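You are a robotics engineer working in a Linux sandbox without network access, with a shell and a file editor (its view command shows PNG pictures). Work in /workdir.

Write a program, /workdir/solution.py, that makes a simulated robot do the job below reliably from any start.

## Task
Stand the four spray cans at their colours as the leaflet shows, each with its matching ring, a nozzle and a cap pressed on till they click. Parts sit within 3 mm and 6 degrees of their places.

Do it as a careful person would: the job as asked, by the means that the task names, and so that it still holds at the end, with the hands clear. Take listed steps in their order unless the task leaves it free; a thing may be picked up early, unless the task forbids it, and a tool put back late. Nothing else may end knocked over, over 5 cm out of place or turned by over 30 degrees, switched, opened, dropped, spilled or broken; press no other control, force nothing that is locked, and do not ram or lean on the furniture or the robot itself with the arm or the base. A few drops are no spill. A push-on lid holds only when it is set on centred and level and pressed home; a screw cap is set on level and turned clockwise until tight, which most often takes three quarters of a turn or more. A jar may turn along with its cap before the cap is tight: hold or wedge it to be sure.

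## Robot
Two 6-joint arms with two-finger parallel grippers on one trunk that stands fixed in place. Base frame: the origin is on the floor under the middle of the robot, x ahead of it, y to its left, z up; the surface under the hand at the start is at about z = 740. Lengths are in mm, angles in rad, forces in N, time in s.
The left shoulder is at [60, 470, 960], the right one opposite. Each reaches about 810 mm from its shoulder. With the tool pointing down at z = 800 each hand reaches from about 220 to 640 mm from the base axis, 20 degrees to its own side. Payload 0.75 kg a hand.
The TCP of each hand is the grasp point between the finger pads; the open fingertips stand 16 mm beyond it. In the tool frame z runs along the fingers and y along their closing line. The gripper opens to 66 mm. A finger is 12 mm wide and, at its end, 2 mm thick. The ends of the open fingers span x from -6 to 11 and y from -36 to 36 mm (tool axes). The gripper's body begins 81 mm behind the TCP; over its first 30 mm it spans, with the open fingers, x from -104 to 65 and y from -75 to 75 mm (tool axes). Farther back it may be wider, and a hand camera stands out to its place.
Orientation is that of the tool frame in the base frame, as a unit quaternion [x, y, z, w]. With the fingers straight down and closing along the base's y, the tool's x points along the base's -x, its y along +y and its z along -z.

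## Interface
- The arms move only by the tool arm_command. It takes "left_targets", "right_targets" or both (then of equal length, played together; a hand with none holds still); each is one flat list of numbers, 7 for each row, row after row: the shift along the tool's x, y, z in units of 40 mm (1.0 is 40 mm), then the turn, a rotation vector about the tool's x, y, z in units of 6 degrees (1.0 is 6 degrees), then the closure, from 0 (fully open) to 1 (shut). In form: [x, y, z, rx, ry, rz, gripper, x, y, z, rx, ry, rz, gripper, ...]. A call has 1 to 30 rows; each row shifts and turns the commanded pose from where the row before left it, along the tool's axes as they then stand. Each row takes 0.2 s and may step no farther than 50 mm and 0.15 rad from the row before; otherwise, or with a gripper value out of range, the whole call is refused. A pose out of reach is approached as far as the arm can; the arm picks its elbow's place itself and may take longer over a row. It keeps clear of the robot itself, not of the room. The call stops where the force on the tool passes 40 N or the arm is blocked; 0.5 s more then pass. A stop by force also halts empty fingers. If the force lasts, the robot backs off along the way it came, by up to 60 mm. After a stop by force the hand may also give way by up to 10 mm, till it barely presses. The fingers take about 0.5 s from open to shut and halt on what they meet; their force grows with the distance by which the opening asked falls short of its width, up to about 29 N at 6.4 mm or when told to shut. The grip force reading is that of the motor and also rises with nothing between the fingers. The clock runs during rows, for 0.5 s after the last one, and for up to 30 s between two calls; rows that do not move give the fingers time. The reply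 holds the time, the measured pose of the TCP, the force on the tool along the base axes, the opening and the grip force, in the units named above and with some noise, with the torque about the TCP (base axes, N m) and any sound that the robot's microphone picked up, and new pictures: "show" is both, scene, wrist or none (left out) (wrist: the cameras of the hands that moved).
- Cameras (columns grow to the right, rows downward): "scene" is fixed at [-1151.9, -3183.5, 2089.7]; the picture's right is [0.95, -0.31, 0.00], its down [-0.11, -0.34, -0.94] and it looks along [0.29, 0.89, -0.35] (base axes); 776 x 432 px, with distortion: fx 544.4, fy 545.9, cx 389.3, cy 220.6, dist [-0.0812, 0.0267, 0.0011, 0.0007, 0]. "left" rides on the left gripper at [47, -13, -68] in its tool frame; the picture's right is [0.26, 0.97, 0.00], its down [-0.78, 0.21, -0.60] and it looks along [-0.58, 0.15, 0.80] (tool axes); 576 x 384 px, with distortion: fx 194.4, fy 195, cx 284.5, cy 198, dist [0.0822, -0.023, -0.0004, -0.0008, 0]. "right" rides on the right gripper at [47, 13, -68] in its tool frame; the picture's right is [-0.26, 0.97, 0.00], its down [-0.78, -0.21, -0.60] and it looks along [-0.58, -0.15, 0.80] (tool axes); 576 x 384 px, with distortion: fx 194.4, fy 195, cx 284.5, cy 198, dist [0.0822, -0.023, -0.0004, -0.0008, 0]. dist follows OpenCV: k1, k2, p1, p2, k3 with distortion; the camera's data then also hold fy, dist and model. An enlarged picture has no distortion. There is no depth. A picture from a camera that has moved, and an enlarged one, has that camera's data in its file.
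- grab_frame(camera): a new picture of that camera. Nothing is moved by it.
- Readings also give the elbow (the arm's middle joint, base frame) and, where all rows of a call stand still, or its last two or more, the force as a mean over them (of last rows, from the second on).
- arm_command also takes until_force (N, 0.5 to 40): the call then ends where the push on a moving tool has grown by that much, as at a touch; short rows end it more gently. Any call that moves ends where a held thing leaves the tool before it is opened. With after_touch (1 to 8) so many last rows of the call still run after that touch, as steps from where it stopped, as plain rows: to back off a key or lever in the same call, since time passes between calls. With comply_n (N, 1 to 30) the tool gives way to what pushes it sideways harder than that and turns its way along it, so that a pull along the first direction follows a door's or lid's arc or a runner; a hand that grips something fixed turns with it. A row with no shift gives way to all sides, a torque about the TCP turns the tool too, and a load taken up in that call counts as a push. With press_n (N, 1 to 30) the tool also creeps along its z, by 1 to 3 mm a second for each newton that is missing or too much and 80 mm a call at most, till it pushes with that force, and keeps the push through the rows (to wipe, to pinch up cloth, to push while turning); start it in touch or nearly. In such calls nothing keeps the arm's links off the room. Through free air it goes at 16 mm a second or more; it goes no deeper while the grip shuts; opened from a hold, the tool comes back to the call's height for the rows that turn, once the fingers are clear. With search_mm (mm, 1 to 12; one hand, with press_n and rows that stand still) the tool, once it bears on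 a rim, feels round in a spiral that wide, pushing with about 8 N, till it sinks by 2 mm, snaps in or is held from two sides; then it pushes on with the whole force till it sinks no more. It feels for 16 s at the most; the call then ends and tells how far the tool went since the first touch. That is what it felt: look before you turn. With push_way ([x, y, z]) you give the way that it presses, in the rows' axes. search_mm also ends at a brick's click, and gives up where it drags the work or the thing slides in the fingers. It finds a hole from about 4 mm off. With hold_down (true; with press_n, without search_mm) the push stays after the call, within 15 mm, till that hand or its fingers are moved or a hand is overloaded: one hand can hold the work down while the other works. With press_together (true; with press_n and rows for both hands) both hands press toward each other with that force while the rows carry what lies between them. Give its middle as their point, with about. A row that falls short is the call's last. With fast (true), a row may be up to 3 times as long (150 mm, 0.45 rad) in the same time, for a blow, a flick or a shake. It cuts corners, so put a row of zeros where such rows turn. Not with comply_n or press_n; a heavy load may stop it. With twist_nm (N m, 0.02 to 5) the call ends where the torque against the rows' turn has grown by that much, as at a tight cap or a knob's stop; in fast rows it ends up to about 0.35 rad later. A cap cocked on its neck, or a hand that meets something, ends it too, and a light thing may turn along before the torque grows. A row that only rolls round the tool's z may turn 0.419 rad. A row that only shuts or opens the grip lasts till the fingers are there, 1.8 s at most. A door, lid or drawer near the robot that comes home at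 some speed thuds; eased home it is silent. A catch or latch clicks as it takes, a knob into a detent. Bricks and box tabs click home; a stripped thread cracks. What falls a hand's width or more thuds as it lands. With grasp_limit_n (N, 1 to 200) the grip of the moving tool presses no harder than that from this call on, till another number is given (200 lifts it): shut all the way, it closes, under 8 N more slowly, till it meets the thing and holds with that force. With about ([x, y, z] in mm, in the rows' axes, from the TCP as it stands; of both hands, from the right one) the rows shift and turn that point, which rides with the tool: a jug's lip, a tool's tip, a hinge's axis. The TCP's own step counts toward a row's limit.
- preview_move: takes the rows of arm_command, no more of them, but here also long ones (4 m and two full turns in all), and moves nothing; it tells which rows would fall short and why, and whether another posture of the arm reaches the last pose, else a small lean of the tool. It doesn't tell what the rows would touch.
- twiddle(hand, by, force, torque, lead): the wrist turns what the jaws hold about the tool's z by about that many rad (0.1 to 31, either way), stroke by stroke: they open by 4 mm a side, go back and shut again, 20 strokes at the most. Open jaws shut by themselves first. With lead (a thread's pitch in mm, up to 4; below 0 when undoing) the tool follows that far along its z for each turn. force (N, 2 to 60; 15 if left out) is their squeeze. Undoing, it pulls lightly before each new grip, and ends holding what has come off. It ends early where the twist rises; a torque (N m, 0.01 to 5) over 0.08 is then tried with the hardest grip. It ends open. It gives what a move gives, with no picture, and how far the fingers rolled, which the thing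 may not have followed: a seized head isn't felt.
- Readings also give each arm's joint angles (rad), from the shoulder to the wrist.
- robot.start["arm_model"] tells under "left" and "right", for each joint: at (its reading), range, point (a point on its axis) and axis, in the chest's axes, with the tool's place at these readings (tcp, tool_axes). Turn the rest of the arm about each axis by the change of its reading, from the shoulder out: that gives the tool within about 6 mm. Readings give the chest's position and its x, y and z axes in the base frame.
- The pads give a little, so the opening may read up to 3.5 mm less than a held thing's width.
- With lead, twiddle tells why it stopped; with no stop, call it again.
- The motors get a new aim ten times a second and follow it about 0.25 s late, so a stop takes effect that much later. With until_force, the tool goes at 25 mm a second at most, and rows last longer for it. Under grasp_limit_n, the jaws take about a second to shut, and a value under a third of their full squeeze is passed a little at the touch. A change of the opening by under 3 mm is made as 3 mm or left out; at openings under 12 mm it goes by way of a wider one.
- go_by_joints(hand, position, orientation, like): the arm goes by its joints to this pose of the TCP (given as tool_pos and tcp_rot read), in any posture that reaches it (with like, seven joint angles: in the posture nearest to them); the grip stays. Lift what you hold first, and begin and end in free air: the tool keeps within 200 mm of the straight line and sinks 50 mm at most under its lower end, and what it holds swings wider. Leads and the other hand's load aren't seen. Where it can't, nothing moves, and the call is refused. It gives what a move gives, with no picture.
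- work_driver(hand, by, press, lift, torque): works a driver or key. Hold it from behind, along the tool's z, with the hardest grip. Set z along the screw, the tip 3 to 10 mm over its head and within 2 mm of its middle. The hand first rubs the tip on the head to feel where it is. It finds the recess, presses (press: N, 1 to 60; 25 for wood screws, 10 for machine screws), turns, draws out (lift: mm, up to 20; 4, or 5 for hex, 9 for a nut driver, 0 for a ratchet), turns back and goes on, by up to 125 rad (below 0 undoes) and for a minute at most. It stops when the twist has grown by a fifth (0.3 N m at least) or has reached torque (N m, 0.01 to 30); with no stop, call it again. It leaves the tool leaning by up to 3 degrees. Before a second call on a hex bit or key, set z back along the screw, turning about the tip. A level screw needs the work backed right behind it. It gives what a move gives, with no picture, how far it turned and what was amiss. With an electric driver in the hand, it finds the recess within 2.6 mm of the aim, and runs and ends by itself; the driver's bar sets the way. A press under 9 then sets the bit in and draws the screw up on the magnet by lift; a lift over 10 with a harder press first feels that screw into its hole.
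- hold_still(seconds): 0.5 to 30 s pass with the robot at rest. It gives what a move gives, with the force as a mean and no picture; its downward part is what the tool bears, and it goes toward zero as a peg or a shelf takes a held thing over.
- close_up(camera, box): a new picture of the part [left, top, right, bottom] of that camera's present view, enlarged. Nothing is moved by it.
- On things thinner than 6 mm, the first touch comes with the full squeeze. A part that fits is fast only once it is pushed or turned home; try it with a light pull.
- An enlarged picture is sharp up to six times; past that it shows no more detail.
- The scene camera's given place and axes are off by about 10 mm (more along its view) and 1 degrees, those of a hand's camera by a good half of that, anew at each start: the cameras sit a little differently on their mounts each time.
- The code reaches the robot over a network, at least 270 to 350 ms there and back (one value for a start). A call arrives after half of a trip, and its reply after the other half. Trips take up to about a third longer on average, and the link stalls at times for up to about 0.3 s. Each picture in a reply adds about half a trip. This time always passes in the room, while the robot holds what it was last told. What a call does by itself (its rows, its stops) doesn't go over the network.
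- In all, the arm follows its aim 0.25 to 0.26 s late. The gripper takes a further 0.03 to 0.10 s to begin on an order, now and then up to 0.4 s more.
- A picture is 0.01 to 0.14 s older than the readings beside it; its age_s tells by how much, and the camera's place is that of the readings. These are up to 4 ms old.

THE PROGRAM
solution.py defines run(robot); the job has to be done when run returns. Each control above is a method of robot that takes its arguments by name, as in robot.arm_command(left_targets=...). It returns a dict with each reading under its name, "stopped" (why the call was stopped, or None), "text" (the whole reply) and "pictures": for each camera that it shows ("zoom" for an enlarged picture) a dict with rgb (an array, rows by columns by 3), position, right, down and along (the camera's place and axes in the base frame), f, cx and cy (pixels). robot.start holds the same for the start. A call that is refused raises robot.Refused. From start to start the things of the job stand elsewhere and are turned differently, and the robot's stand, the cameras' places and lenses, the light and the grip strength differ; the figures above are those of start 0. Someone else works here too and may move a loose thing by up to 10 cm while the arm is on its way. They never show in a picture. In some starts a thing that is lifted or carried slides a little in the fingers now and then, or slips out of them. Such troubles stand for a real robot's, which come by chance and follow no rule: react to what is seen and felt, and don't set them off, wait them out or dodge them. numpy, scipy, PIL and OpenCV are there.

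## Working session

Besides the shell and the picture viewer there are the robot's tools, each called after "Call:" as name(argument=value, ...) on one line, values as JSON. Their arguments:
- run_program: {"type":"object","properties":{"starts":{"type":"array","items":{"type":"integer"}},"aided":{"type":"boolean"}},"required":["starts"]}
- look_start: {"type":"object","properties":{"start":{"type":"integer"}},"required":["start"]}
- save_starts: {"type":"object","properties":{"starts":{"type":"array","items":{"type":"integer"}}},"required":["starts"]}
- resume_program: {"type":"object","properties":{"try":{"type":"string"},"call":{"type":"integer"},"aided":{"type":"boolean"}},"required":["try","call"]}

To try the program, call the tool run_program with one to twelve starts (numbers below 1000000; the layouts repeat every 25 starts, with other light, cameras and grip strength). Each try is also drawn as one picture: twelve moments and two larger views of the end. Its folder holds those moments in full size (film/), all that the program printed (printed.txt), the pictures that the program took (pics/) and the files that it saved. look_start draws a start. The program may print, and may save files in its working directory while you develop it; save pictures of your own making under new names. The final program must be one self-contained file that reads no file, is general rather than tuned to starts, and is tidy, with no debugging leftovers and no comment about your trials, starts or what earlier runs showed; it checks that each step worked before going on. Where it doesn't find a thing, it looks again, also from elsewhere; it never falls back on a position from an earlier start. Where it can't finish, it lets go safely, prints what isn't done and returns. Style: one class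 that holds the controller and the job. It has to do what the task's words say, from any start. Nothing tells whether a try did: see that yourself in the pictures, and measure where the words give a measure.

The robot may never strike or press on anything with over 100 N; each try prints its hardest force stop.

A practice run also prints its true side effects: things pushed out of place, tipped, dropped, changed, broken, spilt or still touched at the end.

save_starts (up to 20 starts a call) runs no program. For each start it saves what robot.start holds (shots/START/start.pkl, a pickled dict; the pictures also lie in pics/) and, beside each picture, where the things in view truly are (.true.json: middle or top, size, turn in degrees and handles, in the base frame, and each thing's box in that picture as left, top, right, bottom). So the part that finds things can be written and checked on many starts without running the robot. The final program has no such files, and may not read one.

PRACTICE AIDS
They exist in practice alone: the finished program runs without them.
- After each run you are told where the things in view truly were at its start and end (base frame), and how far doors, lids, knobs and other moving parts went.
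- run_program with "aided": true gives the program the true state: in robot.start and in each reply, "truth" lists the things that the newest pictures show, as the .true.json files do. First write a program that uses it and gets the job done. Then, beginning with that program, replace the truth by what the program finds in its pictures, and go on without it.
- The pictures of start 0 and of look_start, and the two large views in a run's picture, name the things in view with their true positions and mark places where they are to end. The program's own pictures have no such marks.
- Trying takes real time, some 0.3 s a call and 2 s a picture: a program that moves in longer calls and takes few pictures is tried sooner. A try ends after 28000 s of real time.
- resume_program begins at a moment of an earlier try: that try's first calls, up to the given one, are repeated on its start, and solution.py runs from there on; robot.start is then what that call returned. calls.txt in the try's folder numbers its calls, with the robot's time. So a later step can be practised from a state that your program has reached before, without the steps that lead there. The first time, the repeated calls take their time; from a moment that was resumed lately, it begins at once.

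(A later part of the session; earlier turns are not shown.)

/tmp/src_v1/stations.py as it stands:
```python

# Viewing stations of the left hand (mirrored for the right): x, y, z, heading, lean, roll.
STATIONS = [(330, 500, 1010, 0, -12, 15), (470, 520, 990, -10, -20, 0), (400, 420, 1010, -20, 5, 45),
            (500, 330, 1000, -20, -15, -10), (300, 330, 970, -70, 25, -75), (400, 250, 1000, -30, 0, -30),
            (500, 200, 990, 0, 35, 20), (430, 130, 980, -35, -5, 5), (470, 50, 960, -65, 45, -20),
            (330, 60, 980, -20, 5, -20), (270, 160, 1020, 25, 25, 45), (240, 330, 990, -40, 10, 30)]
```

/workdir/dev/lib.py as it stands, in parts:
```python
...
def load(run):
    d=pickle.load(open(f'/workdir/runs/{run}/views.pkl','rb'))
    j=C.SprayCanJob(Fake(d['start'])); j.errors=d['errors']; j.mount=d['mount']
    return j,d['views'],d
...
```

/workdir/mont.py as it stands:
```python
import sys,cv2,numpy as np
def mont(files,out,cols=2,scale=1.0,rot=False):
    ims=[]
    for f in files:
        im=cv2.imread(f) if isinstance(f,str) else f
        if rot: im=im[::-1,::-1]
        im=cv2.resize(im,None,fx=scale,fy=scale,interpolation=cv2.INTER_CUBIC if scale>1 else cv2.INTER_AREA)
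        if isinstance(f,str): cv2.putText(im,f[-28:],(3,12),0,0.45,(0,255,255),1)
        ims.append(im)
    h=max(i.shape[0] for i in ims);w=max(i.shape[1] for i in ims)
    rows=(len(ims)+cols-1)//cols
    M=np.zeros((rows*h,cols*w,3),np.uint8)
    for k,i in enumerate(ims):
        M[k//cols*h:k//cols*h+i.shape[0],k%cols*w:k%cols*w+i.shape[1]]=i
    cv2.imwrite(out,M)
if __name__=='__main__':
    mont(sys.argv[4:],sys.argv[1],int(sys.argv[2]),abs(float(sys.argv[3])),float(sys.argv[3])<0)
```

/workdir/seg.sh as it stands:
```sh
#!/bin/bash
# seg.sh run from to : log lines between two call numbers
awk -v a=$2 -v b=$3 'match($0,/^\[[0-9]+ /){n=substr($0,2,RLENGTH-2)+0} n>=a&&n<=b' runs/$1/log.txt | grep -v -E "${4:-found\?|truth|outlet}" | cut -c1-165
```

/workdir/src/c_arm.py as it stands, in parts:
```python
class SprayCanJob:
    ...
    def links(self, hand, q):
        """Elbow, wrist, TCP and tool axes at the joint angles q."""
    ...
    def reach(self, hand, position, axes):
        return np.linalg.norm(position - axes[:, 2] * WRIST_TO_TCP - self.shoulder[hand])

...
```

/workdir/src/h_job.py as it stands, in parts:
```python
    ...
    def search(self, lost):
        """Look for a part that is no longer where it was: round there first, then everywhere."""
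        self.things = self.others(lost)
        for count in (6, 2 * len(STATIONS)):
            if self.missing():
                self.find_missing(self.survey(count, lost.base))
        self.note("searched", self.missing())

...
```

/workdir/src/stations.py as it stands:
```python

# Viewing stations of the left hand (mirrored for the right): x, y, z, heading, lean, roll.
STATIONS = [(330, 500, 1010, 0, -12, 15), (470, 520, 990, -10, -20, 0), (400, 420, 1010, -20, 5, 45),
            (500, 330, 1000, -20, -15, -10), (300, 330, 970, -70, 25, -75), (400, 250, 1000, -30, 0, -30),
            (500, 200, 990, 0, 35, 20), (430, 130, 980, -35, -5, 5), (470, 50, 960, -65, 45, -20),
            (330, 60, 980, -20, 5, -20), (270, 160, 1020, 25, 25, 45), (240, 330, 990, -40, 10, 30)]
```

```bash
cd /workdir && ./seg.sh 014_start3 515 595 "found\?|outlet" | head -90
```

```text
[515 t947] delivered True 
[516 t947] locate cap 0.76 [-1.67 -1.19  2.36] [0. 0. 1.] v72
[516 t947] seated [-1.67 -1.19  2.36] 
   truth black safety cap [587.0, -16.0, 890.0] tilt 0 yaw 109.0
   truth black safety cap [528.0, -429.0, 763.0] tilt 0 yaw -25.0
   truth black safety cap [678.0, -309.0, 763.0] tilt 0 yaw -140.0
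   truth black safety cap [647.0, -377.0, 763.0] tilt 0 yaw 160.0
[516 t947] PLAN cap yellow 6.35 right 70 200 200 [591.27 -17.68 875.43] [592.93 -16.49 873.08] True 
[521 t953] locate cap 0.96 [0.22 0.78 0.2 ] [0. 0. 1.] v73
[523 t958] at part [0.39 0.26 0.88] 
[525 t962] gripped 36.0 
[525 t962] pick held 
[530 t968] held cap 0.54 0.52 [-1.33 -1.29  2.65] [-0.05 -0.01  1.  ] v74
[530 t968] target 0.12 [-6.26 -5.73  3.44] v74
[532 t970] held cap 0.59 0.52 [-0.18 -0.04  0.  ] [-0.01  0.    1.  ] v75
[532 t970] target 0.09 [ 5.    3.97 -1.24] v75
[534 t973] held cap 0.53 0.53 [0.79 0.01 0.77] [0.01 0.   1.  ] v76
[534 t973] target 0.1 [ 3.19 -0.83 -2.79] v76
hover 536 t977.4 r [ 0.27  0.03 26.3 ] [-0.01  0.07 -0.05] F [3.6, 3.3, -3.0] w 36.0 31.8
  lower 537 t979.2 r [-0.68 -2.09 13.39] [-0.5   0.53 -0.01] F [-0.9, -3.3, -1.8] w 36.0 31.9
  lower 538 t981.0 r [ 0.29 -1.22  4.28] [-0.19  0.24 -0.12] F [2.0, 2.5, -1.8] w 36.0 32.2
  lower 539 t982.9 r [ 0.45 -0.74  2.07] [-0.05 -0.5   0.14] F [-2.1, -1.9, 1.7] w 36.0 32.4
  press 12 540 t984.3 r [ 0.09 -0.24 -0.06] [-0.07 -0.23 -0.11] F [-0.9, -1.9, 9.8] w 36.0 31.9
  press 18 541 t985.8 r [ 0.08 -0.37 -0.1 ] [-0.05 -0.05 -0.22] F [0.2, -0.3, 10.1] w 36.0 32.2
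  press 24 542 t987.2 r [ 0.08 -0.57 -0.21] [-0.11 -0.06 -0.12] F [-1.3, -0.9, 16.5] w 36.0 31.9
  press 30 543 t988.7 r [ 0.27 -0.76 -0.36] [ 0.09 -0.13 -0.41] F [1.8, 1.0, 18.9] w 36.0 31.6
  press 36 544 t990.1 r [-0.04 -0.99 -0.8 ] [ 0.02  0.03 -0.58] F [-1.4, -1.5, 22.7] w 36.0 32.7
  press 42 545 t991.5 r [-0.25 -1.42 -2.14] [-0.02  0.36 -0.83] F [-1.9, -2.0, 25.1] w 36.3 32.2
[548 t997] delivered False 
[549 t997] locate cap 0.74 [-2.42  1.25  2.69] [0.01 0.   1.  ] v77
   truth black safety cap [586.0, -16.0, 890.0] tilt 0 yaw 108.0
   truth black safety cap [528.0, -429.0, 763.0] tilt 0 yaw -25.0
   truth black safety cap [678.0, -309.0, 763.0] tilt 0 yaw -140.0
   truth black safety cap [647.0, -377.0, 763.0] tilt 0 yaw 160.0
[549 t997] PLAN cap yellow 6.24 right 70 200 200 [590.54 -17.49 875.66] [592.93 -16.49 873.08] True 
[554 t1009] locate cap 0.85 [ 0.49 -0.1   0.2 ] [0.01 0.   1.  ] v78
[556 t1014] at part [-0.5   0.63 -0.42] 
[558 t1019] gripped 36.3 
[558 t1019] pick held 
[558 t1019] REFUSED swing [ 0.83  0.73  1.22 -1.48  0.45  1.66] 
[561 t1032] REFUSED swing [ 0.83  0.77  1.24  1.47 -0.44 -1.28] 
[565 t1048] held cap 0.42 0.52 [ 0.28 -1.52 -1.91] [0.09 0.08 0.99] v79
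[565 t1048] target 0.09 [ 3.93  3.54 -3.41] v79
[567 t1051] held cap 0.53 0.46 [0.01 0.01 0.01] [ 0.01 -0.01  1.  ] v80
[567 t1051] target 0.07 [3.3  4.92 3.76] v80
[569 t1053] held cap 0.58 0.52 [-0.46  0.34  1.63] [ 0.01 -0.02  1.  ] v81
[569 t1053] target 0.07 [ 1.66  6.85 -5.2 ] v81
hover 571 t1057.6 r [-0.02 -0.11 27.21] [-0.16  0.3  -0.09] F [-1.1, -0.6, -2.2] w 36.3 32.5
  lower 572 t1059.5 r [ 0.12  0.43 25.03] [ 0.36 -0.06  0.12] F [0.2, -0.7, -2.6] w 36.3 32.0
  lower 573 t1061.3 r [ 0.37  0.62 24.71] [ 0.78 -0.49  0.11] F [2.1, 1.1, 3.0] w 36.3 32.3
  lower 574 t1063.1 r [ 0.98  0.3  24.49] [ 0.8  -0.24 -0.  ] F [0.2, -0.9, 4.9] w 36.3 32.0
[576 t1065] held cap 0.57 0.53 [-0.07 -0.07  0.12] [0.01 0.   1.  ] v82
[576 t1065] target 0.18 [-4.19  0.04  2.84] v82
hover 578 t1069.6 r [ 0.32 -0.18 28.  ] [-0.01  0.48 -0.22] F [-0.5, -1.0, -2.5] w 36.3 32.4
  lower 579 t1071.4 r [-0.58  0.59 24.83] [ 0.47 -0.41  0.05] F [-1.7, -1.1, 0.4] w 36.3 32.3
  lower 580 t1073.2 r [ 0.74  1.37 25.01] [ 0.46 -0.4   0.05] F [-0.8, -1.3, 1.8] w 36.3 31.9
  lower 581 t1075.1 r [ 0.51  0.69 24.84] [ 0.71 -0.45 -0.07] F [2.1, 1.6, 0.6] w 36.3 32.0
[583 t1077] held cap 0.56 0.51 [-0.23  0.02  0.15] [0.01 0.01 1.  ] v83
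[583 t1077] target 0.1 [-5.38 -0.97  3.1 ] v83
hover 585 t1081.5 r [-0.43 -0.26 27.12] [-0.28  0.43 -0.15] F [-3.3, -3.5, -2.3] w 36.3 32.2
  lower 586 t1083.4 r [ 0.38  0.04 25.21] [ 0.68 -0.18 -0.2 ] F [-0.6, -0.2, -2.0] w 36.3 32.2
  lower 587 t1085.2 r [ 0.68  0.14 24.91] [ 0.51 -0.12 -0.17] F [-1.6, -3.1, 2.9] w 36.3 32.2
  lower 588 t1087.1 r [ 0.93  0.1  24.67] [ 0.66 -0.52 -0.26] F [1.3, 0.0, 3.5] w 36.3 32.2
   ! 590 arm_command ['heard: thud']
[591 t1093] delivered False 
[592 t1093] locate cap 0.53 [-6.27  9.68 -5.86] [ 0.15 -0.16  0.98] v84
   truth black safety cap [712.0, -9.0, 763.0] tilt 116 yaw 83.0
   truth black safety cap [528.0, -429.0, 763.0] tilt 0 yaw -25.0
   truth black safety cap [678.0, -309.0, 763.0] tilt 0 yaw -140.0
   truth black safety cap [647.0, -377.0, 763.0] tilt 0 yaw 160.0
[592 t1093] PLAN cap yellow 6.84 right 62 240 240 [587.84  -6.44 891.98] [592.93 -16.49 873.08] True 
```

```bash
cd /workdir && ./seg.sh 014_start10 100 226 "found\?|outlet|^  lower|locate|at part|gripped" | head -50; ./seg.sh 014_start10 300 335 "found\?|outlet|^  lower|locate|at part|gripped"
```

```text
[102 t203] held can 0.53 0.46 [0.64 1.13 0.68] [ 0.   -0.01  1.  ] v30
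hover 103 t206.0 l [-0.03  0.22 27.12] [0.18 0.31 0.16] F [-4.1, 2.5, -2.0] w 50.8 33.0
[114 t228] delivered True 
[115 t228] seated [-0.52  0.13  0.57] 
   truth red spray can [610.0, 79.0, 823.0] tilt 0 yaw -53.0
   truth red colour ring [466.0, -87.0, 754.0] tilt 0 yaw -107.0
[115 t228] PLAN can green 1.53 left 38 340 160 [661.62 222.21 748.9 ] [500.    60.   749.21] False 
[125 t246] pick held 
[130 t253] held can 0.57 0.52 [-1.09  0.78  1.24] [-0.02  0.    1.  ] v33
hover 131 t255.3 l [ 0.6 -1.5  5.4] [-0.19 -0.17  0.03] F [3.5, -3.8, -1.5] w 50.8 32.8
[137 t267] delivered True 
   truth green spray can [498.0, 64.0, 813.0] tilt 0 yaw -121.0
   truth green colour ring [458.0, -209.0, 754.0] tilt 0 yaw 63.0
[137 t267] PLAN can green 3.51 right 44 230 230 [500.    60.   749.21] [600.33 -95.9  759.21] True 
[152 t292] pick held 
   ! 153 go_by_joints ['stopped (right hand): the arm was blocked; the commanded pose is now the measured one']
   ! STOPPED 153 go_by_joints stopped (right hand): the arm was blocked; the commanded pose is now the measured one
[155 t300] held can 0.58 0.52 [-1.14 -0.58  2.25] [-0.04 -0.03  1.  ] v36
hover 163 t317.4 r [ 0.07 -0.04 33.79] [ 1.16 -0.8  -0.14] F [1.1, 1.4, -2.4] w 50.8 32.8
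[169 t327] held can 0.59 0.54 [ 0.05  0.03 -0.02] [-0.01 -0.02  1.  ] v37
hover 177 t344.0 r [-0.1   0.28 34.79] [ 1.21 -0.69  0.14] F [-3.1, -1.9, -2.6] w 50.8 32.8
[183 t353] held can 0.62 0.57 [-0.01  0.    0.03] [-0.01 -0.02  1.  ] v38
hover 191 t371.1 r [ 0.35  1.38 36.92] [ 1.38 -0.86 -0.11] F [-2.9, -1.4, -3.7] w 50.8 32.9
[197 t380] held can 0.64 0.58 [-0.04  0.02  0.02] [-0.01 -0.02  1.  ] v39
hover 205 t398.1 r [ 1.86  1.02 38.12] [ 1.36 -1.31 -0.09] F [5.0, 3.1, -2.6] w 50.8 33.0
[211 t408] held can 0.61 0.57 [ 0.01 -0.07  0.02] [-0.01 -0.02  1.  ] v40
hover 219 t424.9 r [-1.99 -0.72 30.6 ] [ 1.   -0.47  0.07] F [0.0, 0.6, -4.9] w 50.8 32.8
[224 t435] delivered False 
[304 t566] held can 0.62 0.57 [-1.1   0.7   1.15] [-0.01  0.01  1.  ] v73
hover 305 t568.6 l [-1.4   1.68  5.32] [ 0.11  0.1  -0.07] F [-1.5, 1.8, -1.6] w 50.8 32.6
[311 t580] delivered True 
   truth blue spray can [498.0, 66.0, 813.0] tilt 0 yaw 113.0
   truth blue colour ring [487.0, -3.0, 754.0] tilt 0 yaw -91.0
[311 t580] PLAN can blue 3.53 right 44 230 240 [500.    60.   749.21] [ 597.31 -175.84  759.21] True 
[325 t604] pick held 
   ! 326 go_by_joints ['stopped (right hand): the arm was blocked; the commanded pose is now the measured one']
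   ! STOPPED 326 go_by_joints stopped (right hand): the arm was blocked; the commanded pose is now the measured one
[328 t613] held can 0.58 0.53 [-1.19 -0.5   1.93] [-0.03 -0.03  1.  ] v76
hover 336 t630.5 r [ 2.01 -0.47 39.76] [ 1.47 -1.3  -0.08] F [5.1, 0.9, -2.0] w 50.8 32.8
```

```bash
cd /workdir && ./seg.sh 014_start10 137 170 "found\?|outlet"; ls runs/014_start10/film; python3 mont.py /tmp/m.png 2 1 runs/014_start10/fit_034*.jpg runs/014_start10/fit_036_held.jpg runs/014_start10/film/0[23]*.png
```

```text
[137 t267] delivered True 
   truth green spray can [498.0, 64.0, 813.0] tilt 0 yaw -121.0
   truth green colour ring [458.0, -209.0, 754.0] tilt 0 yaw 63.0
[137 t267] PLAN can green 3.51 right 44 230 230 [500.    60.   749.21] [600.33 -95.9  759.21] True 
[142 t274] locate socket 0.83 [ 3.65  7.43 -0.06] [0. 0. 1.] v34
[147 t280] locate can 0.64 [-0.52 -2.05  0.5 ] [0. 0. 1.] v35
[150 t288] at part [-0.21 -0.76 -0.94] 
[152 t292] gripped 50.8 
[152 t292] pick held 
   ! 153 go_by_joints ['stopped (right hand): the arm was blocked; the commanded pose is now the measured one']
   ! STOPPED 153 go_by_joints stopped (right hand): the arm was blocked; the commanded pose is now the measured one
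[155 t300] held can 0.58 0.52 [-1.14 -0.58  2.25] [-0.04 -0.03  1.  ] v36
hover 163 t317.4 r [ 0.07 -0.04 33.79] [ 1.16 -0.8  -0.14] F [1.1, 1.4, -2.4] w 50.8 32.8
  lower 164 t319.3 r [ 2.74  3.95 42.93] [ 1.62 -1.32  0.19] F [5.0, 2.5, -1.4] w 50.8 32.9
  lower 165 t321.2 r [ 1.75  2.38 42.12] [ 0.99 -0.74  0.02] F [7.3, 5.6, -4.2] w 50.8 33.0
  lower 166 t323.1 r [ 1.66  1.75 41.71] [ 0.96 -0.58 -0.11] F [5.4, 3.2, -4.4] w 50.8 32.3
  lower 167 t325.0 r [ 1.23  2.02 41.04] [ 1.05 -0.6   0.09] F [3.7, 2.0, -4.0] w 50.8 33.2
[169 t327] held can 0.59 0.54 [ 0.05  0.03 -0.02] [-0.01 -0.02  1.  ] v37
hover 177 t344.0 r [-0.1   0.28 34.79] [ 1.21 -0.69  0.14] F [-3.1, -1.9, -2.6] w 50.8 32.8
  lower 178 t345.9 r [ 3.09  3.83 43.81] [ 1.54 -1.37  0.28] F [4.0, 2.6, -2.2] w 50.8 33.0
  lower 179 t347.7 r [ 1.18  1.88 41.62] [ 0.95 -0.5   0.05] F [1.1, 2.2, -3.1] w 50.8 32.7
  lower 180 t349.6 r [ 1.2   1.64 41.6 ] [ 0.95 -0.33 -0.19] F [0.5, 1.2, -2.5] w 50.8 32.9
  lower 181 t351.4 r [ 1.11  1.61 41.79] [ 0.86 -0.48 -0.15] F [-1.6, -1.5, -3.8] w 50.8 33.0
00_0s.png
01_43s.png
02_100s.png
03_166s.png
04_261s.png
05_363s.png
06_555s.png
07_724s.png
08_899s.png
09_1109s.png
10_1299s.png
11_1536s.png
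```

View /tmp/m.png

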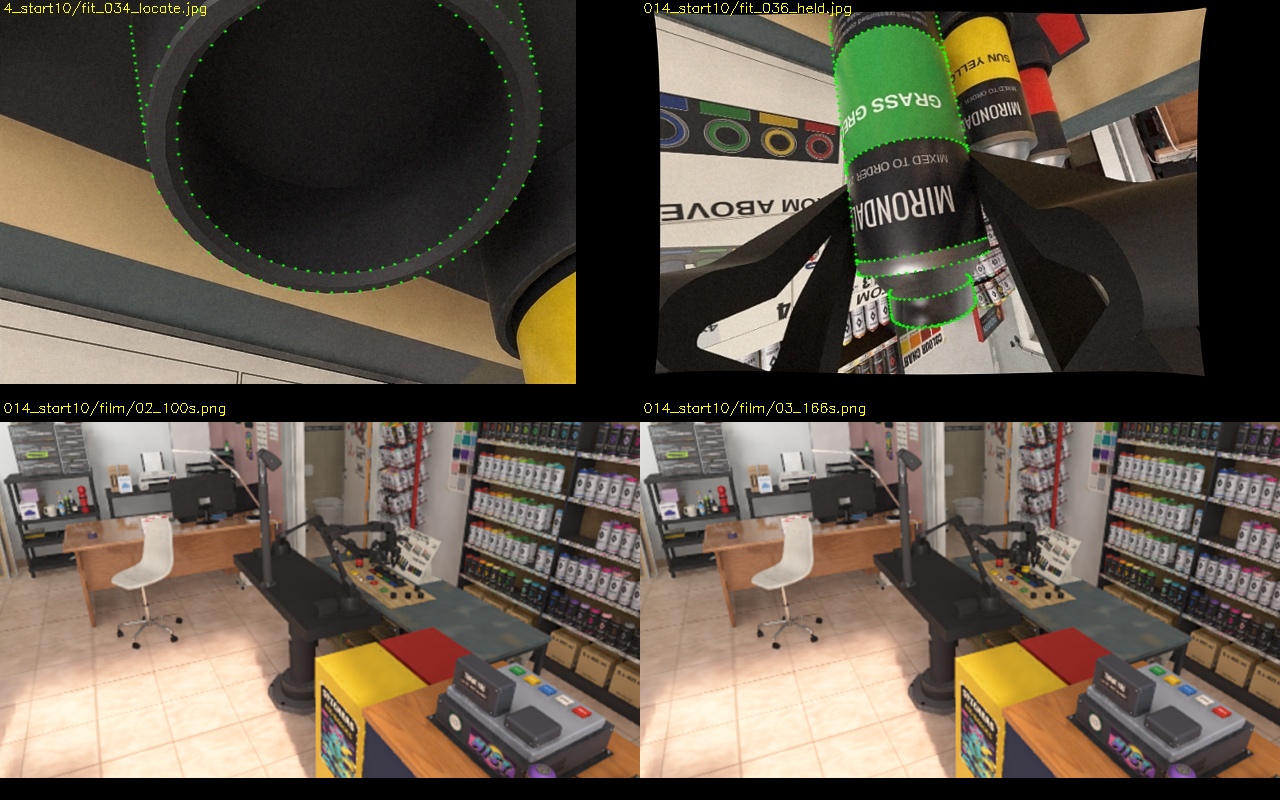

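```bash
cd /workdir && cat > dev/t9.py <<'E'
from lib import *
j,V,d=load('014_start10')
for n in (34,35,36,37,38,76):
    v=V[n]; print(n,v.hand,v.read[0],v.tcp,'reach',j.reach(v.hand,v.tcp,v.tool).round(),[x.round() for x in j.links(v.hand,v.read[0])[:2]])
print(d['start']['arm_model']['right']['range'],j.errors['right'])
print(d['start']['arm_model']['right'])
E
cd dev; python3 t9.py; cd ..; grep -h -B0 REFUSED runs/01[34]*/log.txt | cut -c1-100 | head -40; grep -c REFUSED runs/01[34]*/log.txt;  sed -n 150,156p runs/014_start10/calls.txt
```

```text
34 right [ 0.56  0.8   1.25  0.58  0.35 -0.74] [602.5  -94.65 849.73] reach 523.0 [array([ 278., -335., 1127.]), array([ 504., -194.,  988.])]
35 right [ 0.9   0.81  0.96 -0.05  0.55  0.1 ] [501.95  62.29 926.64] reach 560.0 [array([ 220., -268., 1125.]), array([ 403.,  -38., 1066.])]
36 right [ 0.57  0.76  1.16  0.45  0.45 -0.57] [606.57 -84.37 892.87] reach 535.0 [array([ 271., -335., 1135.]), array([ 509., -184., 1031.])]
37 right [ 0.56  0.78  1.16  0.46  0.47 -0.58] [604.57 -85.21 886.23] reach 536.0 [array([ 274., -335., 1132.]), array([ 511., -185., 1026.])]
38 right [ 0.56  0.78  1.16  0.46  0.46 -0.58] [603.9  -85.45 884.69] reach 535.0 [array([ 273., -335., 1133.]), array([ 510., -185., 1025.])]
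76 right [ 0.39  0.66  1.35  0.85  0.58 -1.2 ] [ 602.5  -163.53  897.21] reach 507.0 [array([ 274., -383., 1160.]), array([ 525., -280., 1033.])]
[[-3.05433, 3.05433], [-1.81514, 1.22173], [0.0, 0.0], [0.03491, 3.10669], [-3.05433, 3.05433], [-1.8326, 2.19911], [-3.05433, 3.05433]] [-0.01 -0.   -0.   -0.01  0.04 -0.02  0.84  4.86  1.77  0.   -0.01 -0.  ]
{'at': [0.74857, 0.29269, 0.0, 1.42209, -0.0007, 1.44025, 0.74508], 'range': [[-3.05433, 3.05433], [-1.81514, 1.22173], [0.0, 0.0], [0.03491, 3.10669], [-3.05433, 3.05433], [-1.8326, 2.19911], [-3.05433, 3.05433]], 'point': [[60.0, -470.0, -48.0], [60.0, -470.0, 0.0], [60.0, -470.0, 0.0], [165.2, -372.3, 270.1], [310.2, -237.6, 241.3], [382.7, -170.2, 227.0], [381.7, -171.2, 122.3]], 'axis': [[0.0, 0.0, 1.0], [-0.6806, 0.7326, 0.0], [0.0, 0.0, 0.0], [-0.6806, 0.7326, 0.0], [0.725, 0.6736, -0.1435], [-0.6807, 0.7326, -0.0006], [-0.0094, -0.0096, -0.9999]], 'slides': [False, False, False, False, False, False, False], 'tcp': [380.9, -172.1, 27.3], 'tool_axes': [[-1.0, -0.0028, 0.0087], [-0.0029, 1.0, -0.0096], [-0.0086, -0.0096, -0.9999]]}
[66 t109] REFUSED swing [-0.66  0.61  0.93 -0.61  0.95  0.85] 
--
[181 t322] REFUSED swing [-0.46  0.4   1.95  1.32 -0.43 -0.99] 
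--
[214 t390] REFUSED swing [-0.47 -0.07  2.25 -0.81  0.61  1.35] 
--
[474 t840] REFUSED swing [ 0.86  0.09  2.04 -0.91  0.59  1.36] 
--
[579 t980] REFUSED swing [ 0.64 -0.04  2.21 -0.96  0.51  1.39] 
--
[64 t100] REFUSED swing [-0.82  0.83  0.94  0.93  0.54 -1.09] 
--
[151 t270] REFUSED swing [ 0.2   0.19  2.18 -1.57  0.4   1.95] 
--
[286 t520] REFUSED swing [-0.46  0.26  1.83 -0.84  0.53  1.21] 
--
[434 t781] REFUSED swing [-0.93  0.16  1.98  0.91  0.51 -1.3 ] 
--
[56 t95] REFUSED swing [ 0.18  0.55  1.17 -0.59  1.5  -1.42] 
--
[65 t117] REFUSED swing [-0.9   0.7   0.91  0.7   0.75 -0.88] 
--
[183 t330] REFUSED swing [-1.15  0.29  2.14 -1.29 -0.54  0.86] 
--
[236 t432] REFUSED swing [-0.58  0.1   2.06 -0.94  0.53  1.36] 
--
[502 t887] REFUSED swing [ 0.78  0.51  2.06 -1.36 -0.43  0.86] 
--
[330 t580] REFUSED swing [-1.23  0.3   1.82  0.91  0.6  -1.37] 
--
[65 t125] REFUSED swing [-0.84  0.81  0.9   1.09  0.49 -1.2 ] 
[66 t132] REFUSED swing [-0.84  0.99  1.02 -1.46 -0.44  1.28] 
--
[595 t1079] REFUSED swing [-0.99  0.21  1.9   0.87  0.54 -1.26] 
--
[821 t1494] REFUSED swing [-1.09  0.34  1.73  1.04  0.61 -1.45] 
--
[64 t118] REFUSED swing [-0.91  0.73  1.06  1.    0.58 -1.19] 
--
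[173 t315] REFUSED swing [-0.75  0.15  2.29  1.46 -0.49 -0.99] 
runs/013_start2/log.txt:4
runs/013_start34/log.txt:1
runs/013_start7/log.txt:4
runs/013_start8/log.txt:5
runs/014_start1/log.txt:1
runs/014_start10/log.txt:4
runs/014_start11/log.txt:5
runs/014_start13/log.txt:2
runs/014_start14/log.txt:4
runs/014_start3/log.txt:9
runs/014_start5/log.txt:2
runs/014_start6/log.txt:2
150 287.9 s arm_command
151 290.0 s arm_command
152 292.2 s arm_command
153 294.2 s go_by_joints
154 299.7 s arm_command
155 300.1 s grab_frame
156 302.8 s arm_command
```

```bash
cd /workdir && cat > solution.py <<'E'
import numpy as np
from scipy.spatial.transform import Rotation
np.set_printoptions(precision=2,suppress=True,linewidth=200)
def run(robot):
    s=robot.hold_still(seconds=1)
    def rep(s): print(s['right_tool_pos'],s['right_joint angles'],s['right_contact_force'],s.get('stopped'))
    rep(s); print('left',s['left_tool_pos'])
    R=Rotation.from_quat(s['right_tcp_rot']).as_matrix()
    d=R.T@[0,0,-1]
    row=lambda mm:list(d*mm/40)+[0,0,0,1]
    print(robot.preview_move(right_targets=row(10)*5)['text'][:600])
    for k in range(4):
        s=robot.arm_command(right_targets=row(6)+row(0)*3); rep(s)
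    print(s['text'][-700:])
E
```

```text
(no output)
```

Call:
resume_program(try="014_start10", call=155)

```text
start 10: the program ran to its end; ended at 309 s after 6 calls; force stops 0; side effects: cans green is still touched; cans green does not stay where it was left; picture: runs/015_start10/film.png
truly, at the start (base frame, mm): can stand middle [591.0, -48.0, 764.0], turned -91.0 degrees; red spray can middle [527.0, 199.0, 813.0], turned -91.0 degrees; yellow spray can middle [594.0, 448.0, 766.0], turned -179.0 degrees; green spray can middle [654.0, 231.0, 813.0], turned -119.0 degrees; blue spray can middle [435.0, 374.0, 805.0], turned 175.0 degrees; red colour ring middle [466.0, -87.0, 754.0], turned -107.0 degrees; white nozzle middle [419.0, 36.0, 755.0], turned 115.0 degrees; black safety cap middle [449.0, -322.0, 763.0], turned 39.0 degrees; yellow colour ring middle [444.0, 121.0, 754.0], turned -33.0 degrees; white nozzle middle [410.0, -13.0, 755.0], turned -91.0 degrees; black safety cap middle [526.0, -360.0, 763.0], turned -68.0 degrees; green colour ring middle [458.0, -209.0, 754.0], turned 63.0 degrees; white nozzle middle [408.0, -73.0, 755.0], turned -91.0 degrees; black safety cap middle [639.0, -300.0, 763.0], turned -19.0 degrees; blue colour ring middle [487.0, -3.0, 754.0], turned -91.0 degrees; white nozzle middle [407.0, -133.0, 755.0], turned -91.0 degrees
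truly, at the end (base frame, mm): can stand middle [592.0, -47.0, 764.0], turned -91.0 degrees; red spray can middle [605.0, 73.0, 823.0], turned -46.0 degrees; yellow spray can middle [603.0, -7.0, 823.0], turned 62.0 degrees; green spray can middle [610.0, -73.0, 867.0], turned -121.0 degrees; blue spray can middle [435.0, 374.0, 805.0], turned 175.0 degrees; red colour ring middle [466.0, -87.0, 754.0], turned -107.0 degrees; white nozzle middle [419.0, 36.0, 755.0], turned 115.0 degrees; black safety cap middle [449.0, -322.0, 763.0], turned 39.0 degrees; yellow colour ring middle [444.0, 121.0, 754.0], turned -33.0 degrees; white nozzle middle [410.0, -13.0, 755.0], turned -91.0 degrees; black safety cap middle [526.0, -360.0, 763.0], turned -68.0 degrees; green colour ring middle [458.0, -209.0, 754.0], turned 63.0 degrees; white nozzle middle [408.0, -73.0, 755.0], turned -91.0 degrees; black safety cap middle [639.0, -300.0, 763.0], turned -19.0 degrees; blue colour ring middle [487.0, -3.0, 754.0], turned -91.0 degrees; white nozzle middle [407.0, -133.0, 755.0], turned -91.0 degrees
[607.6, -76.0, 895.0] [0.567, 0.763, 0.0, 1.169, 0.468, 0.436, -0.592] [2.1, 0.6, -2.1] None
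left [285.8, 488.4, 1037.5]
every row is in reach
[608.7, -75.2, 895.6] [0.567, 0.763, 0.0, 1.171, 0.48, 0.426, -0.607] [2.7, 2.1, -1.2] None
[608.9, -75.0, 894.8] [0.567, 0.764, 0.0, 1.178, 0.496, 0.412, -0.623] [0.9, 0.6, -0.9] None
[609.0, -74.4, 892.4] [0.567, 0.768, 0.0, 1.183, 0.511, 0.401, -0.641] [-0.5, 1.2, 0.4] None
[608.8, -74.3, 887.0] [0.567, 0.775, 0.0, 1.187, 0.529, 0.389, -0.66] [0.8, 1.3, -0.3] None
0.28]
left_moment: [-0.06, 0.01, -0.02]
left_width: 65.7
left_grip_force: 0.1
left_joint angles: [-0.033, -0.471, 0.0, 2.101, -0.054, 1.464, -0.089]
left_elbow: [-22.9, 467.0, 1254.0]
right_tool_pos: [608.8, -74.3, 887.0]
right_tcp_rot: [-0.362, 0.835, 0.168, 0.379]
right_contact_force: [0.8, 1.3, -0.3]
right_mean force: [0.82, 0.51, 0.26]
right_moment: [-0.05, 0.1, 0.12]
right_width: 50.8
right_grip_force: 33.1
right_joint angles: [0.567, 0.775, 0.0, 1.187, 0.529, 0.389, -0.66]
right_elbow: [273.0, -333.9, 1133.1]
right joints allow a turn about the tool's z of: [3.665, -2.443]
chest position: [0.0, -0.1, 960.0]
chest axes: [[1.0, 0.0, 0.0], [0.0, 1.0, 0.0], [0.0, 0.0, 1.0]]
stops so far: 1
```

```bash
cd /workdir && cat > dev/slide.py <<'E'
import re,sys,numpy as np
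def vec(l,i=0): return np.array(re.findall(r'\[([-\d\. ]+)\]',l)[i].split(),float)
for f in sys.argv[1:]:
    k=0; out=[]
    for l in open(f):
        if 'pick held' in l: k+=1; first=True
        if 'NOT HOLD' in l: out.append('%d:LOST'%k)
        if re.search(r'\] held ',l):
            v=vec(l); a=vec(l,1); w=l.split()
            if max(abs(v[0]),abs(v[2]))>(2.4 if first else 1.2) or a[2]<.995 or np.hypot(a[0],a[1])>.09: out.append('%d:%s%s(%.1f %.1f t%.0f)'%(k,w[3],'' if first else '+',v[0],v[2],np.degrees(np.hypot(a[0],a[1]))))
            first=False
    print(f.split('/')[1],k,' '.join(out))
E
python3 dev/slide.py runs/01[1-4]*/log.txt
```

```text
Traceback (most recent call last):
  File "/workdir/dev/slide.py", line 10, in <module>
    if max(abs(v[0]),abs(v[2]))>(2.4 if first else 1.2) or a[2]<.995 or np.hypot(a[0],a[1])>.09: out.append('%d:%s%s(%.1f %.1f t%.0f)'%(k,w[3],'' if first else '+',v[0],v[2],np.degrees(np.hypot(a[0],a[1]))))
                                        ^^^^^
NameError: name 'first' is not defined. Did you mean: 'list'?
```

```bash
cd /workdir && for r in runs/01[34]*; do echo $r $(grep -E "pick (gone|missed|turned)" $r/log.txt | head -4 | tr '\n' ' '); done; for s in 1 5 6 11 13 14; do grep -B3 -m2 "pick gone" runs/014_start$s/log.txt | grep -E "PLAN|locate" | cut -c1-130;  grep -A6 -m1 "pick gone" runs/014_start$s/log.txt | grep -E "found" | cut -c1-130 | head -2; done
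```

```text
runs/013_start2 [549 t973] pick gone [565 t997] pick gone [581 t1022] pick gone [597 t1046] pick gone
runs/013_start34
runs/013_start7 [593 t1065] pick gone [609 t1088] pick gone [625 t1110] pick gone [641 t1132] pick gone
runs/013_start8
runs/014_start1
runs/014_start10 [497 t910] pick gone [720 t1312] pick missed
runs/014_start11 [279 t505] pick gone [556 t979] pick gone
runs/014_start13 [462 t776] pick turned [467 t785] pick gone [613 t1023] pick turned [616 t1028] pick gone
runs/014_start14 [344 t587] pick gone [502 t835] pick gone
runs/014_start3 [597 t1099] pick gone [848 t1523] pick gone
runs/014_start5
runs/014_start6
[274 t496] PLAN ring green 5.72 right 38 70 220 [ 375.5  -207.91  746.24] [551.22 -94.76 861.53] True 
[279 t505] locate ring 0.07 [-4.15 -6.31 -6.16] [0. 0. 1.] v50
[552 t968] PLAN nozzle green 1.58 left 5 90 90 [461.01 299.62 749.16] [340.    40.   744.98] False 
[556 t979] locate nozzle 0.25 [ 8.51  9.32 -0.1 ] [-0.05  0.45  0.89] v111
[292 t525] found? ring green [ 320. -210.] 0.58 [ 320.01 -211.13  746.22] [0. 0. 1.] 
[462 t776] PLAN nozzle yellow 8.43 right 38 270 270 [284.01 -37.46 747.6 ] [506.31 -55.88 881.52] True 
[467 t785] locate nozzle 0.29 [ 0.52  5.08 -2.35] [-0.03 -0.25  0.97] v73
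[613 t1023] PLAN nozzle blue 5.97 right 15 170 170 [287.28  -3.43 746.73] [ 506.96 -216.8   881.18] True 
[616 t1028] locate nozzle 0.29 [-0.07 -1.13  6.6 ] [ 0.2  -0.06  0.98] v99
[482 t805] found? nozzle None [284. -42.] 0.5 [284.84 -38.43 746.02] [-0.05 -0.32  0.95] 
[339 t579] PLAN ring blue 5.48 left 38 280 120 [484.31  95.98 749.52] [ 400.  -120.   748.2] False 
[344 t587] locate ring 0.08 [ -8.84 -10.4    4.56] [0. 0. 1.] v85
[497 t827] PLAN nozzle green 3.39 left 15 40 40 [413.39  30.95 748.8 ] [380.   20.  748.2] False 
[502 t835] locate nozzle 0.21 [-10.4    2.48  -4.93] [0. 0. 1.] v124
[358 t606] found? ring blue [496. 126.] 0.57 [493.81 125.55 750.72] [0. 0. 1.] 
```

```bash
cd /workdir && sed -i 's/k=0; out=\[\]/k=0; out=[]; first=True/' dev/slide.py && python3 dev/slide.py runs/01[2-4]*/log.txt | cut -c1-260; python3 mont.py /tmp/m.png 3 0.75 runs/014_start13/fit_0{72,73}*.jpg runs/014_start13/fit_099*.jpg $(ls runs/014_start13/fit_*held.jpg | tail -5 | head -3) runs/014_start11/fit_111*.jpg runs/014_start14/fit_124*.jpg runs/014_start14/fit_085*.jpg
```

```text
012_start12 11 6:ring(-1.5 -3.0 t1)
013_start2 17 7:ring(-3.1 -1.7 t2) 17:cap(-2.4 0.5 t1)
013_start34 19 4:can(-2.5 1.4 t1) 6:can(-2.5 1.7 t1) 11:ring(-2.6 -0.7 t1) 12:nozzle(-3.2 0.5 t2) 16:cap(-3.5 0.5 t1)
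013_start7 19 8:ring(-3.9 -1.8 t2) 13:nozzle(-3.0 -2.2 t2) 17:cap(-3.0 -0.9 t1)
013_start8 19 13:nozzle(-2.5 -0.2 t1)
014_start1 18 8:ring(1.1 -3.1 t2)
014_start10 16 8:ring(-2.4 0.1 t2) 11:nozzle(-1.4 2.8 t1)
014_start11 17 1:can(-0.8 2.6 t1) 9:ring(-1.5 -2.5 t2) 11:nozzle(-3.2 0.1 t1) 14:nozzle(-3.8 1.3 t2) 15:cap(-4.5 -0.0 t1)
014_start13 23 14:nozzle(-2.9 1.6 t2) 17:nozzle(14.8 3.5 t16) 18:nozzle(-3.0 1.4 t4) 18:nozzle+(-2.5 9.7 t19) 19:nozzle(14.4 -4.4 t22) 19:nozzle+(7.9 -15.6 t5) 19:nozzle+(12.2 -11.9 t9)
014_start14 20 3:LOST 4:LOST 4:LOST 5:can(3.6 6.0 t2) 10:ring(-1.4 -3.0 t2) 13:nozzle(1.3 -2.7 t2)
014_start3 22 6:can(2.5 7.8 t1) 7:ring(-2.5 2.3 t2) 10:ring(-2.5 -0.5 t2) 17:cap(-1.3 2.6 t3) 18:cap(0.3 -1.9 t7) 18:cap+(-0.5 1.6 t1)
014_start5 20 9:ring(-2.7 -2.1 t3)
014_start6 15 3:LOST
```

View /tmp/m.png

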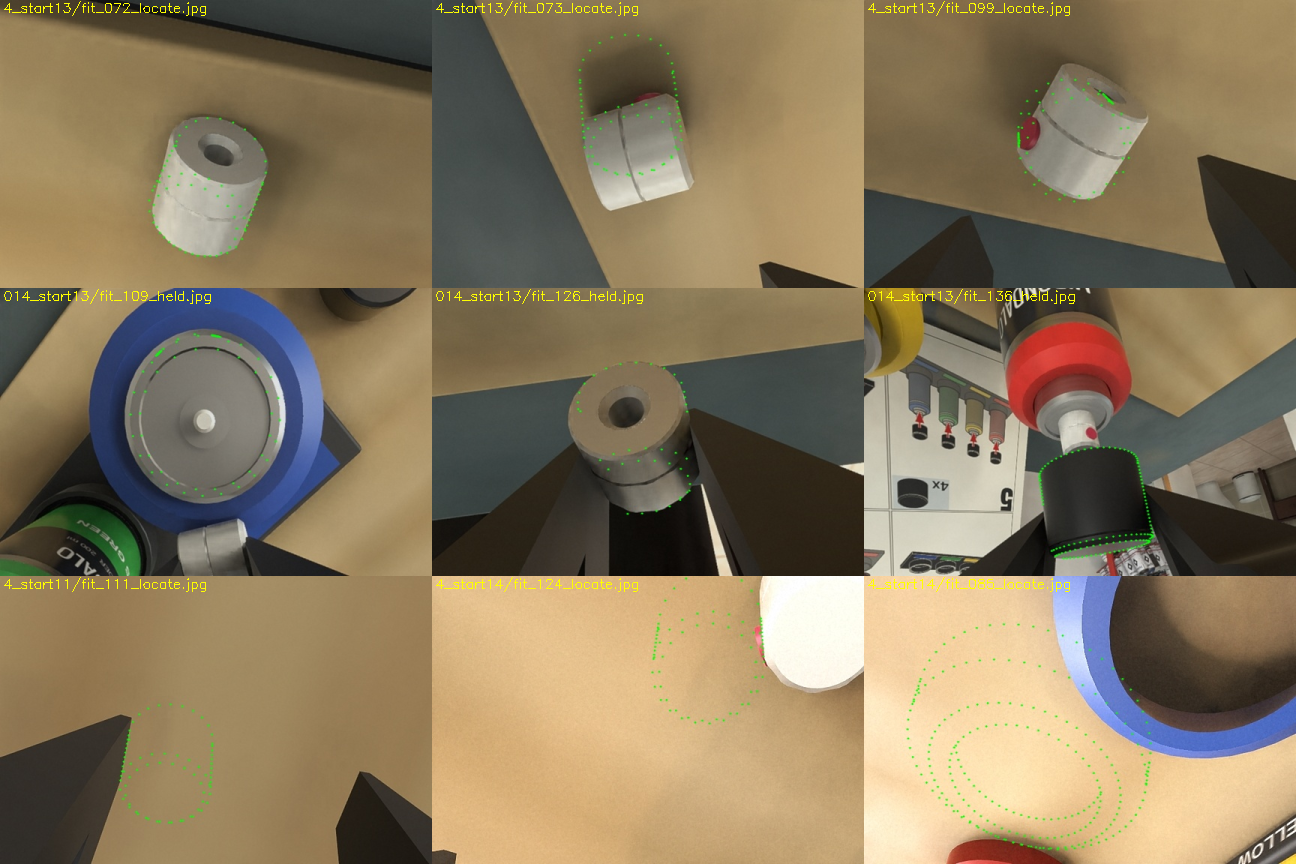

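```bash
cd /workdir && cat > solution.py <<'E'
import numpy as np
from scipy.spatial.transform import Rotation
np.set_printoptions(precision=2,suppress=True,linewidth=200)
def run(robot):
    s=robot.hold_still(seconds=0.5)
    def rep(s): print(s['time_s'],s['right_tool_pos'],s['right_contact_force'],s['right_width'],s.get('stopped'),[l for l in s['text'].split('\n') if not l.startswith(('left','right','chest','time_s'))])
    rep(s)
    R=Rotation.from_quat(s['right_tcp_rot']).as_matrix()
    d=R.T@[0,0,-1]
    s=robot.arm_command(right_targets=[0,0,0,0,0,0,1]*10,press_n=15,search_mm=3,push_way=d.tolist()); rep(s)
    s=robot.hold_still(seconds=0.5); rep(s)
E
```

```text
(no output)
```

Call:
resume_program(try="014_start11", call=371)

```text
start 11: the program ran to its end; ended at 690 s after 3 calls; force stops 0; side effects: cans nozzle1 is still touched; picture: runs/016_start11/film.png
truly, at the start (base frame, mm): can stand middle [532.0, -57.0, 764.0], turned -91.0 degrees; red spray can middle [347.0, 163.0, 813.0], turned 66.0 degrees; yellow spray can middle [481.0, 276.0, 813.0], turned 108.0 degrees; green spray can middle [526.0, 170.0, 813.0], turned 172.0 degrees; blue spray can middle [343.0, 434.0, 766.0], turned 180.0 degrees; red colour ring middle [385.0, -91.0, 754.0], turned -90.0 degrees; white nozzle middle [308.0, 40.0, 755.0], turned -90.0 degrees; black safety cap middle [371.0, -319.0, 763.0], turned -80.0 degrees; yellow colour ring middle [385.0, 75.0, 754.0], turned -90.0 degrees; white nozzle middle [318.0, -15.0, 755.0], turned 29.0 degrees; black safety cap middle [420.0, -375.0, 763.0], turned -90.0 degrees; green colour ring middle [366.0, -210.0, 754.0], turned -62.0 degrees; white nozzle middle [316.0, -90.0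, 755.0], turned -57.0 degrees; black safety cap middle [568.0, -292.0, 763.0], turned -19.0 degrees; blue colour ring middle [408.0, -6.0, 754.0], turned 95.0 degrees; white nozzle middle [308.0, -140.0, 755.0], turned -90.0 degrees
truly, at the end (base frame, mm): can stand middle [532.0, -57.0, 764.0], turned -91.0 degrees; red spray can middle [544.0, 64.0, 823.0], turned 37.0 degrees; yellow spray can middle [543.0, -17.0, 823.0], turned 106.0 degrees; green spray can middle [542.0, -96.0, 823.0], turned 81.0 degrees; blue spray can middle [541.0, -178.0, 823.0], turned 9.0 degrees; red colour ring middle [544.0, 64.0, 870.0], turned -88.0 degrees; white nozzle middle [308.0, 40.0, 755.0], turned -90.0 degrees; black safety cap middle [371.0, -319.0, 763.0], turned -80.0 degrees; yellow colour ring middle [543.0, -17.0, 870.0], turned -132.0 degrees; white nozzle middle [541.0, -16.0, 896.0], turned -87.0 degrees; black safety cap middle [420.0, -375.0, 763.0], turned -90.0 degrees; green colour ring middle [542.0, -96.0, 870.0], turned -36.0 degrees; white nozzle middle [316.0, -90.0, 755.0], turned -57.0 degrees; black safety cap middle [568.0, -292.0, 763.0], turned -19.0 degrees; blue colour ring middle [541.0, -178.0, 870.0], turned 35.0 degrees; white nozzle middle [308.0, -140.0, 755.0], turned -90.0 degrees
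670.4 [542.5, -20.5, 909.2] [0.0, 0.5, 0.2] 13.7 None []
688.7 [543.5, -19.9, 909.2] [5.4, 6.0, 10.8] 13.7 None ['the right tool went since the first touch: [-1.6, -0.4, -0.4]']
690.0 [543.4, -20.0, 909.2] [3.5, 5.7, 10.3] 13.7 None []
```

```bash
cd /workdir && grep -E "held nozzle" runs/014_start11/log.txt | cut -c1-100; ls runs/014_start11/fit_*target*; python3 mont.py /tmp/m.png 2 1.2 runs/014_start11/fit_064_target.jpg $(ls runs/014_start11/fit_*target* | sed -n '8p') runs/014_start13/fit_062_target.jpg runs/014_start13/fit_059_target.jpg
```

```text
[366 t661] held nozzle 0.58 0.55 [-3.24  0.33  0.07] [0.   0.01 1.  ] v64
[460 t808] held nozzle 0.5 0.45 [-1.89  0.37 -0.38] [-0.    0.02  1.  ] v97
[486 t852] held nozzle 0.75 0.59 [-0.2   2.02  0.87] [0. 0. 1.] v100
[517 t913] held nozzle 0.36 0.36 [-3.81  0.61  1.33] [0.03 0.01 1.  ] v103
runs/014_start11/fit_045_target.jpg
runs/014_start11/fit_048_target.jpg
runs/014_start11/fit_058_target.jpg
runs/014_start11/fit_061_target.jpg
runs/014_start11/fit_064_target.jpg
runs/014_start11/fit_097_target.jpg
runs/014_start11/fit_100_target.jpg
runs/014_start11/fit_103_target.jpg
runs/014_start11/fit_119_target.jpg
runs/014_start11/fit_124_target.jpg
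```

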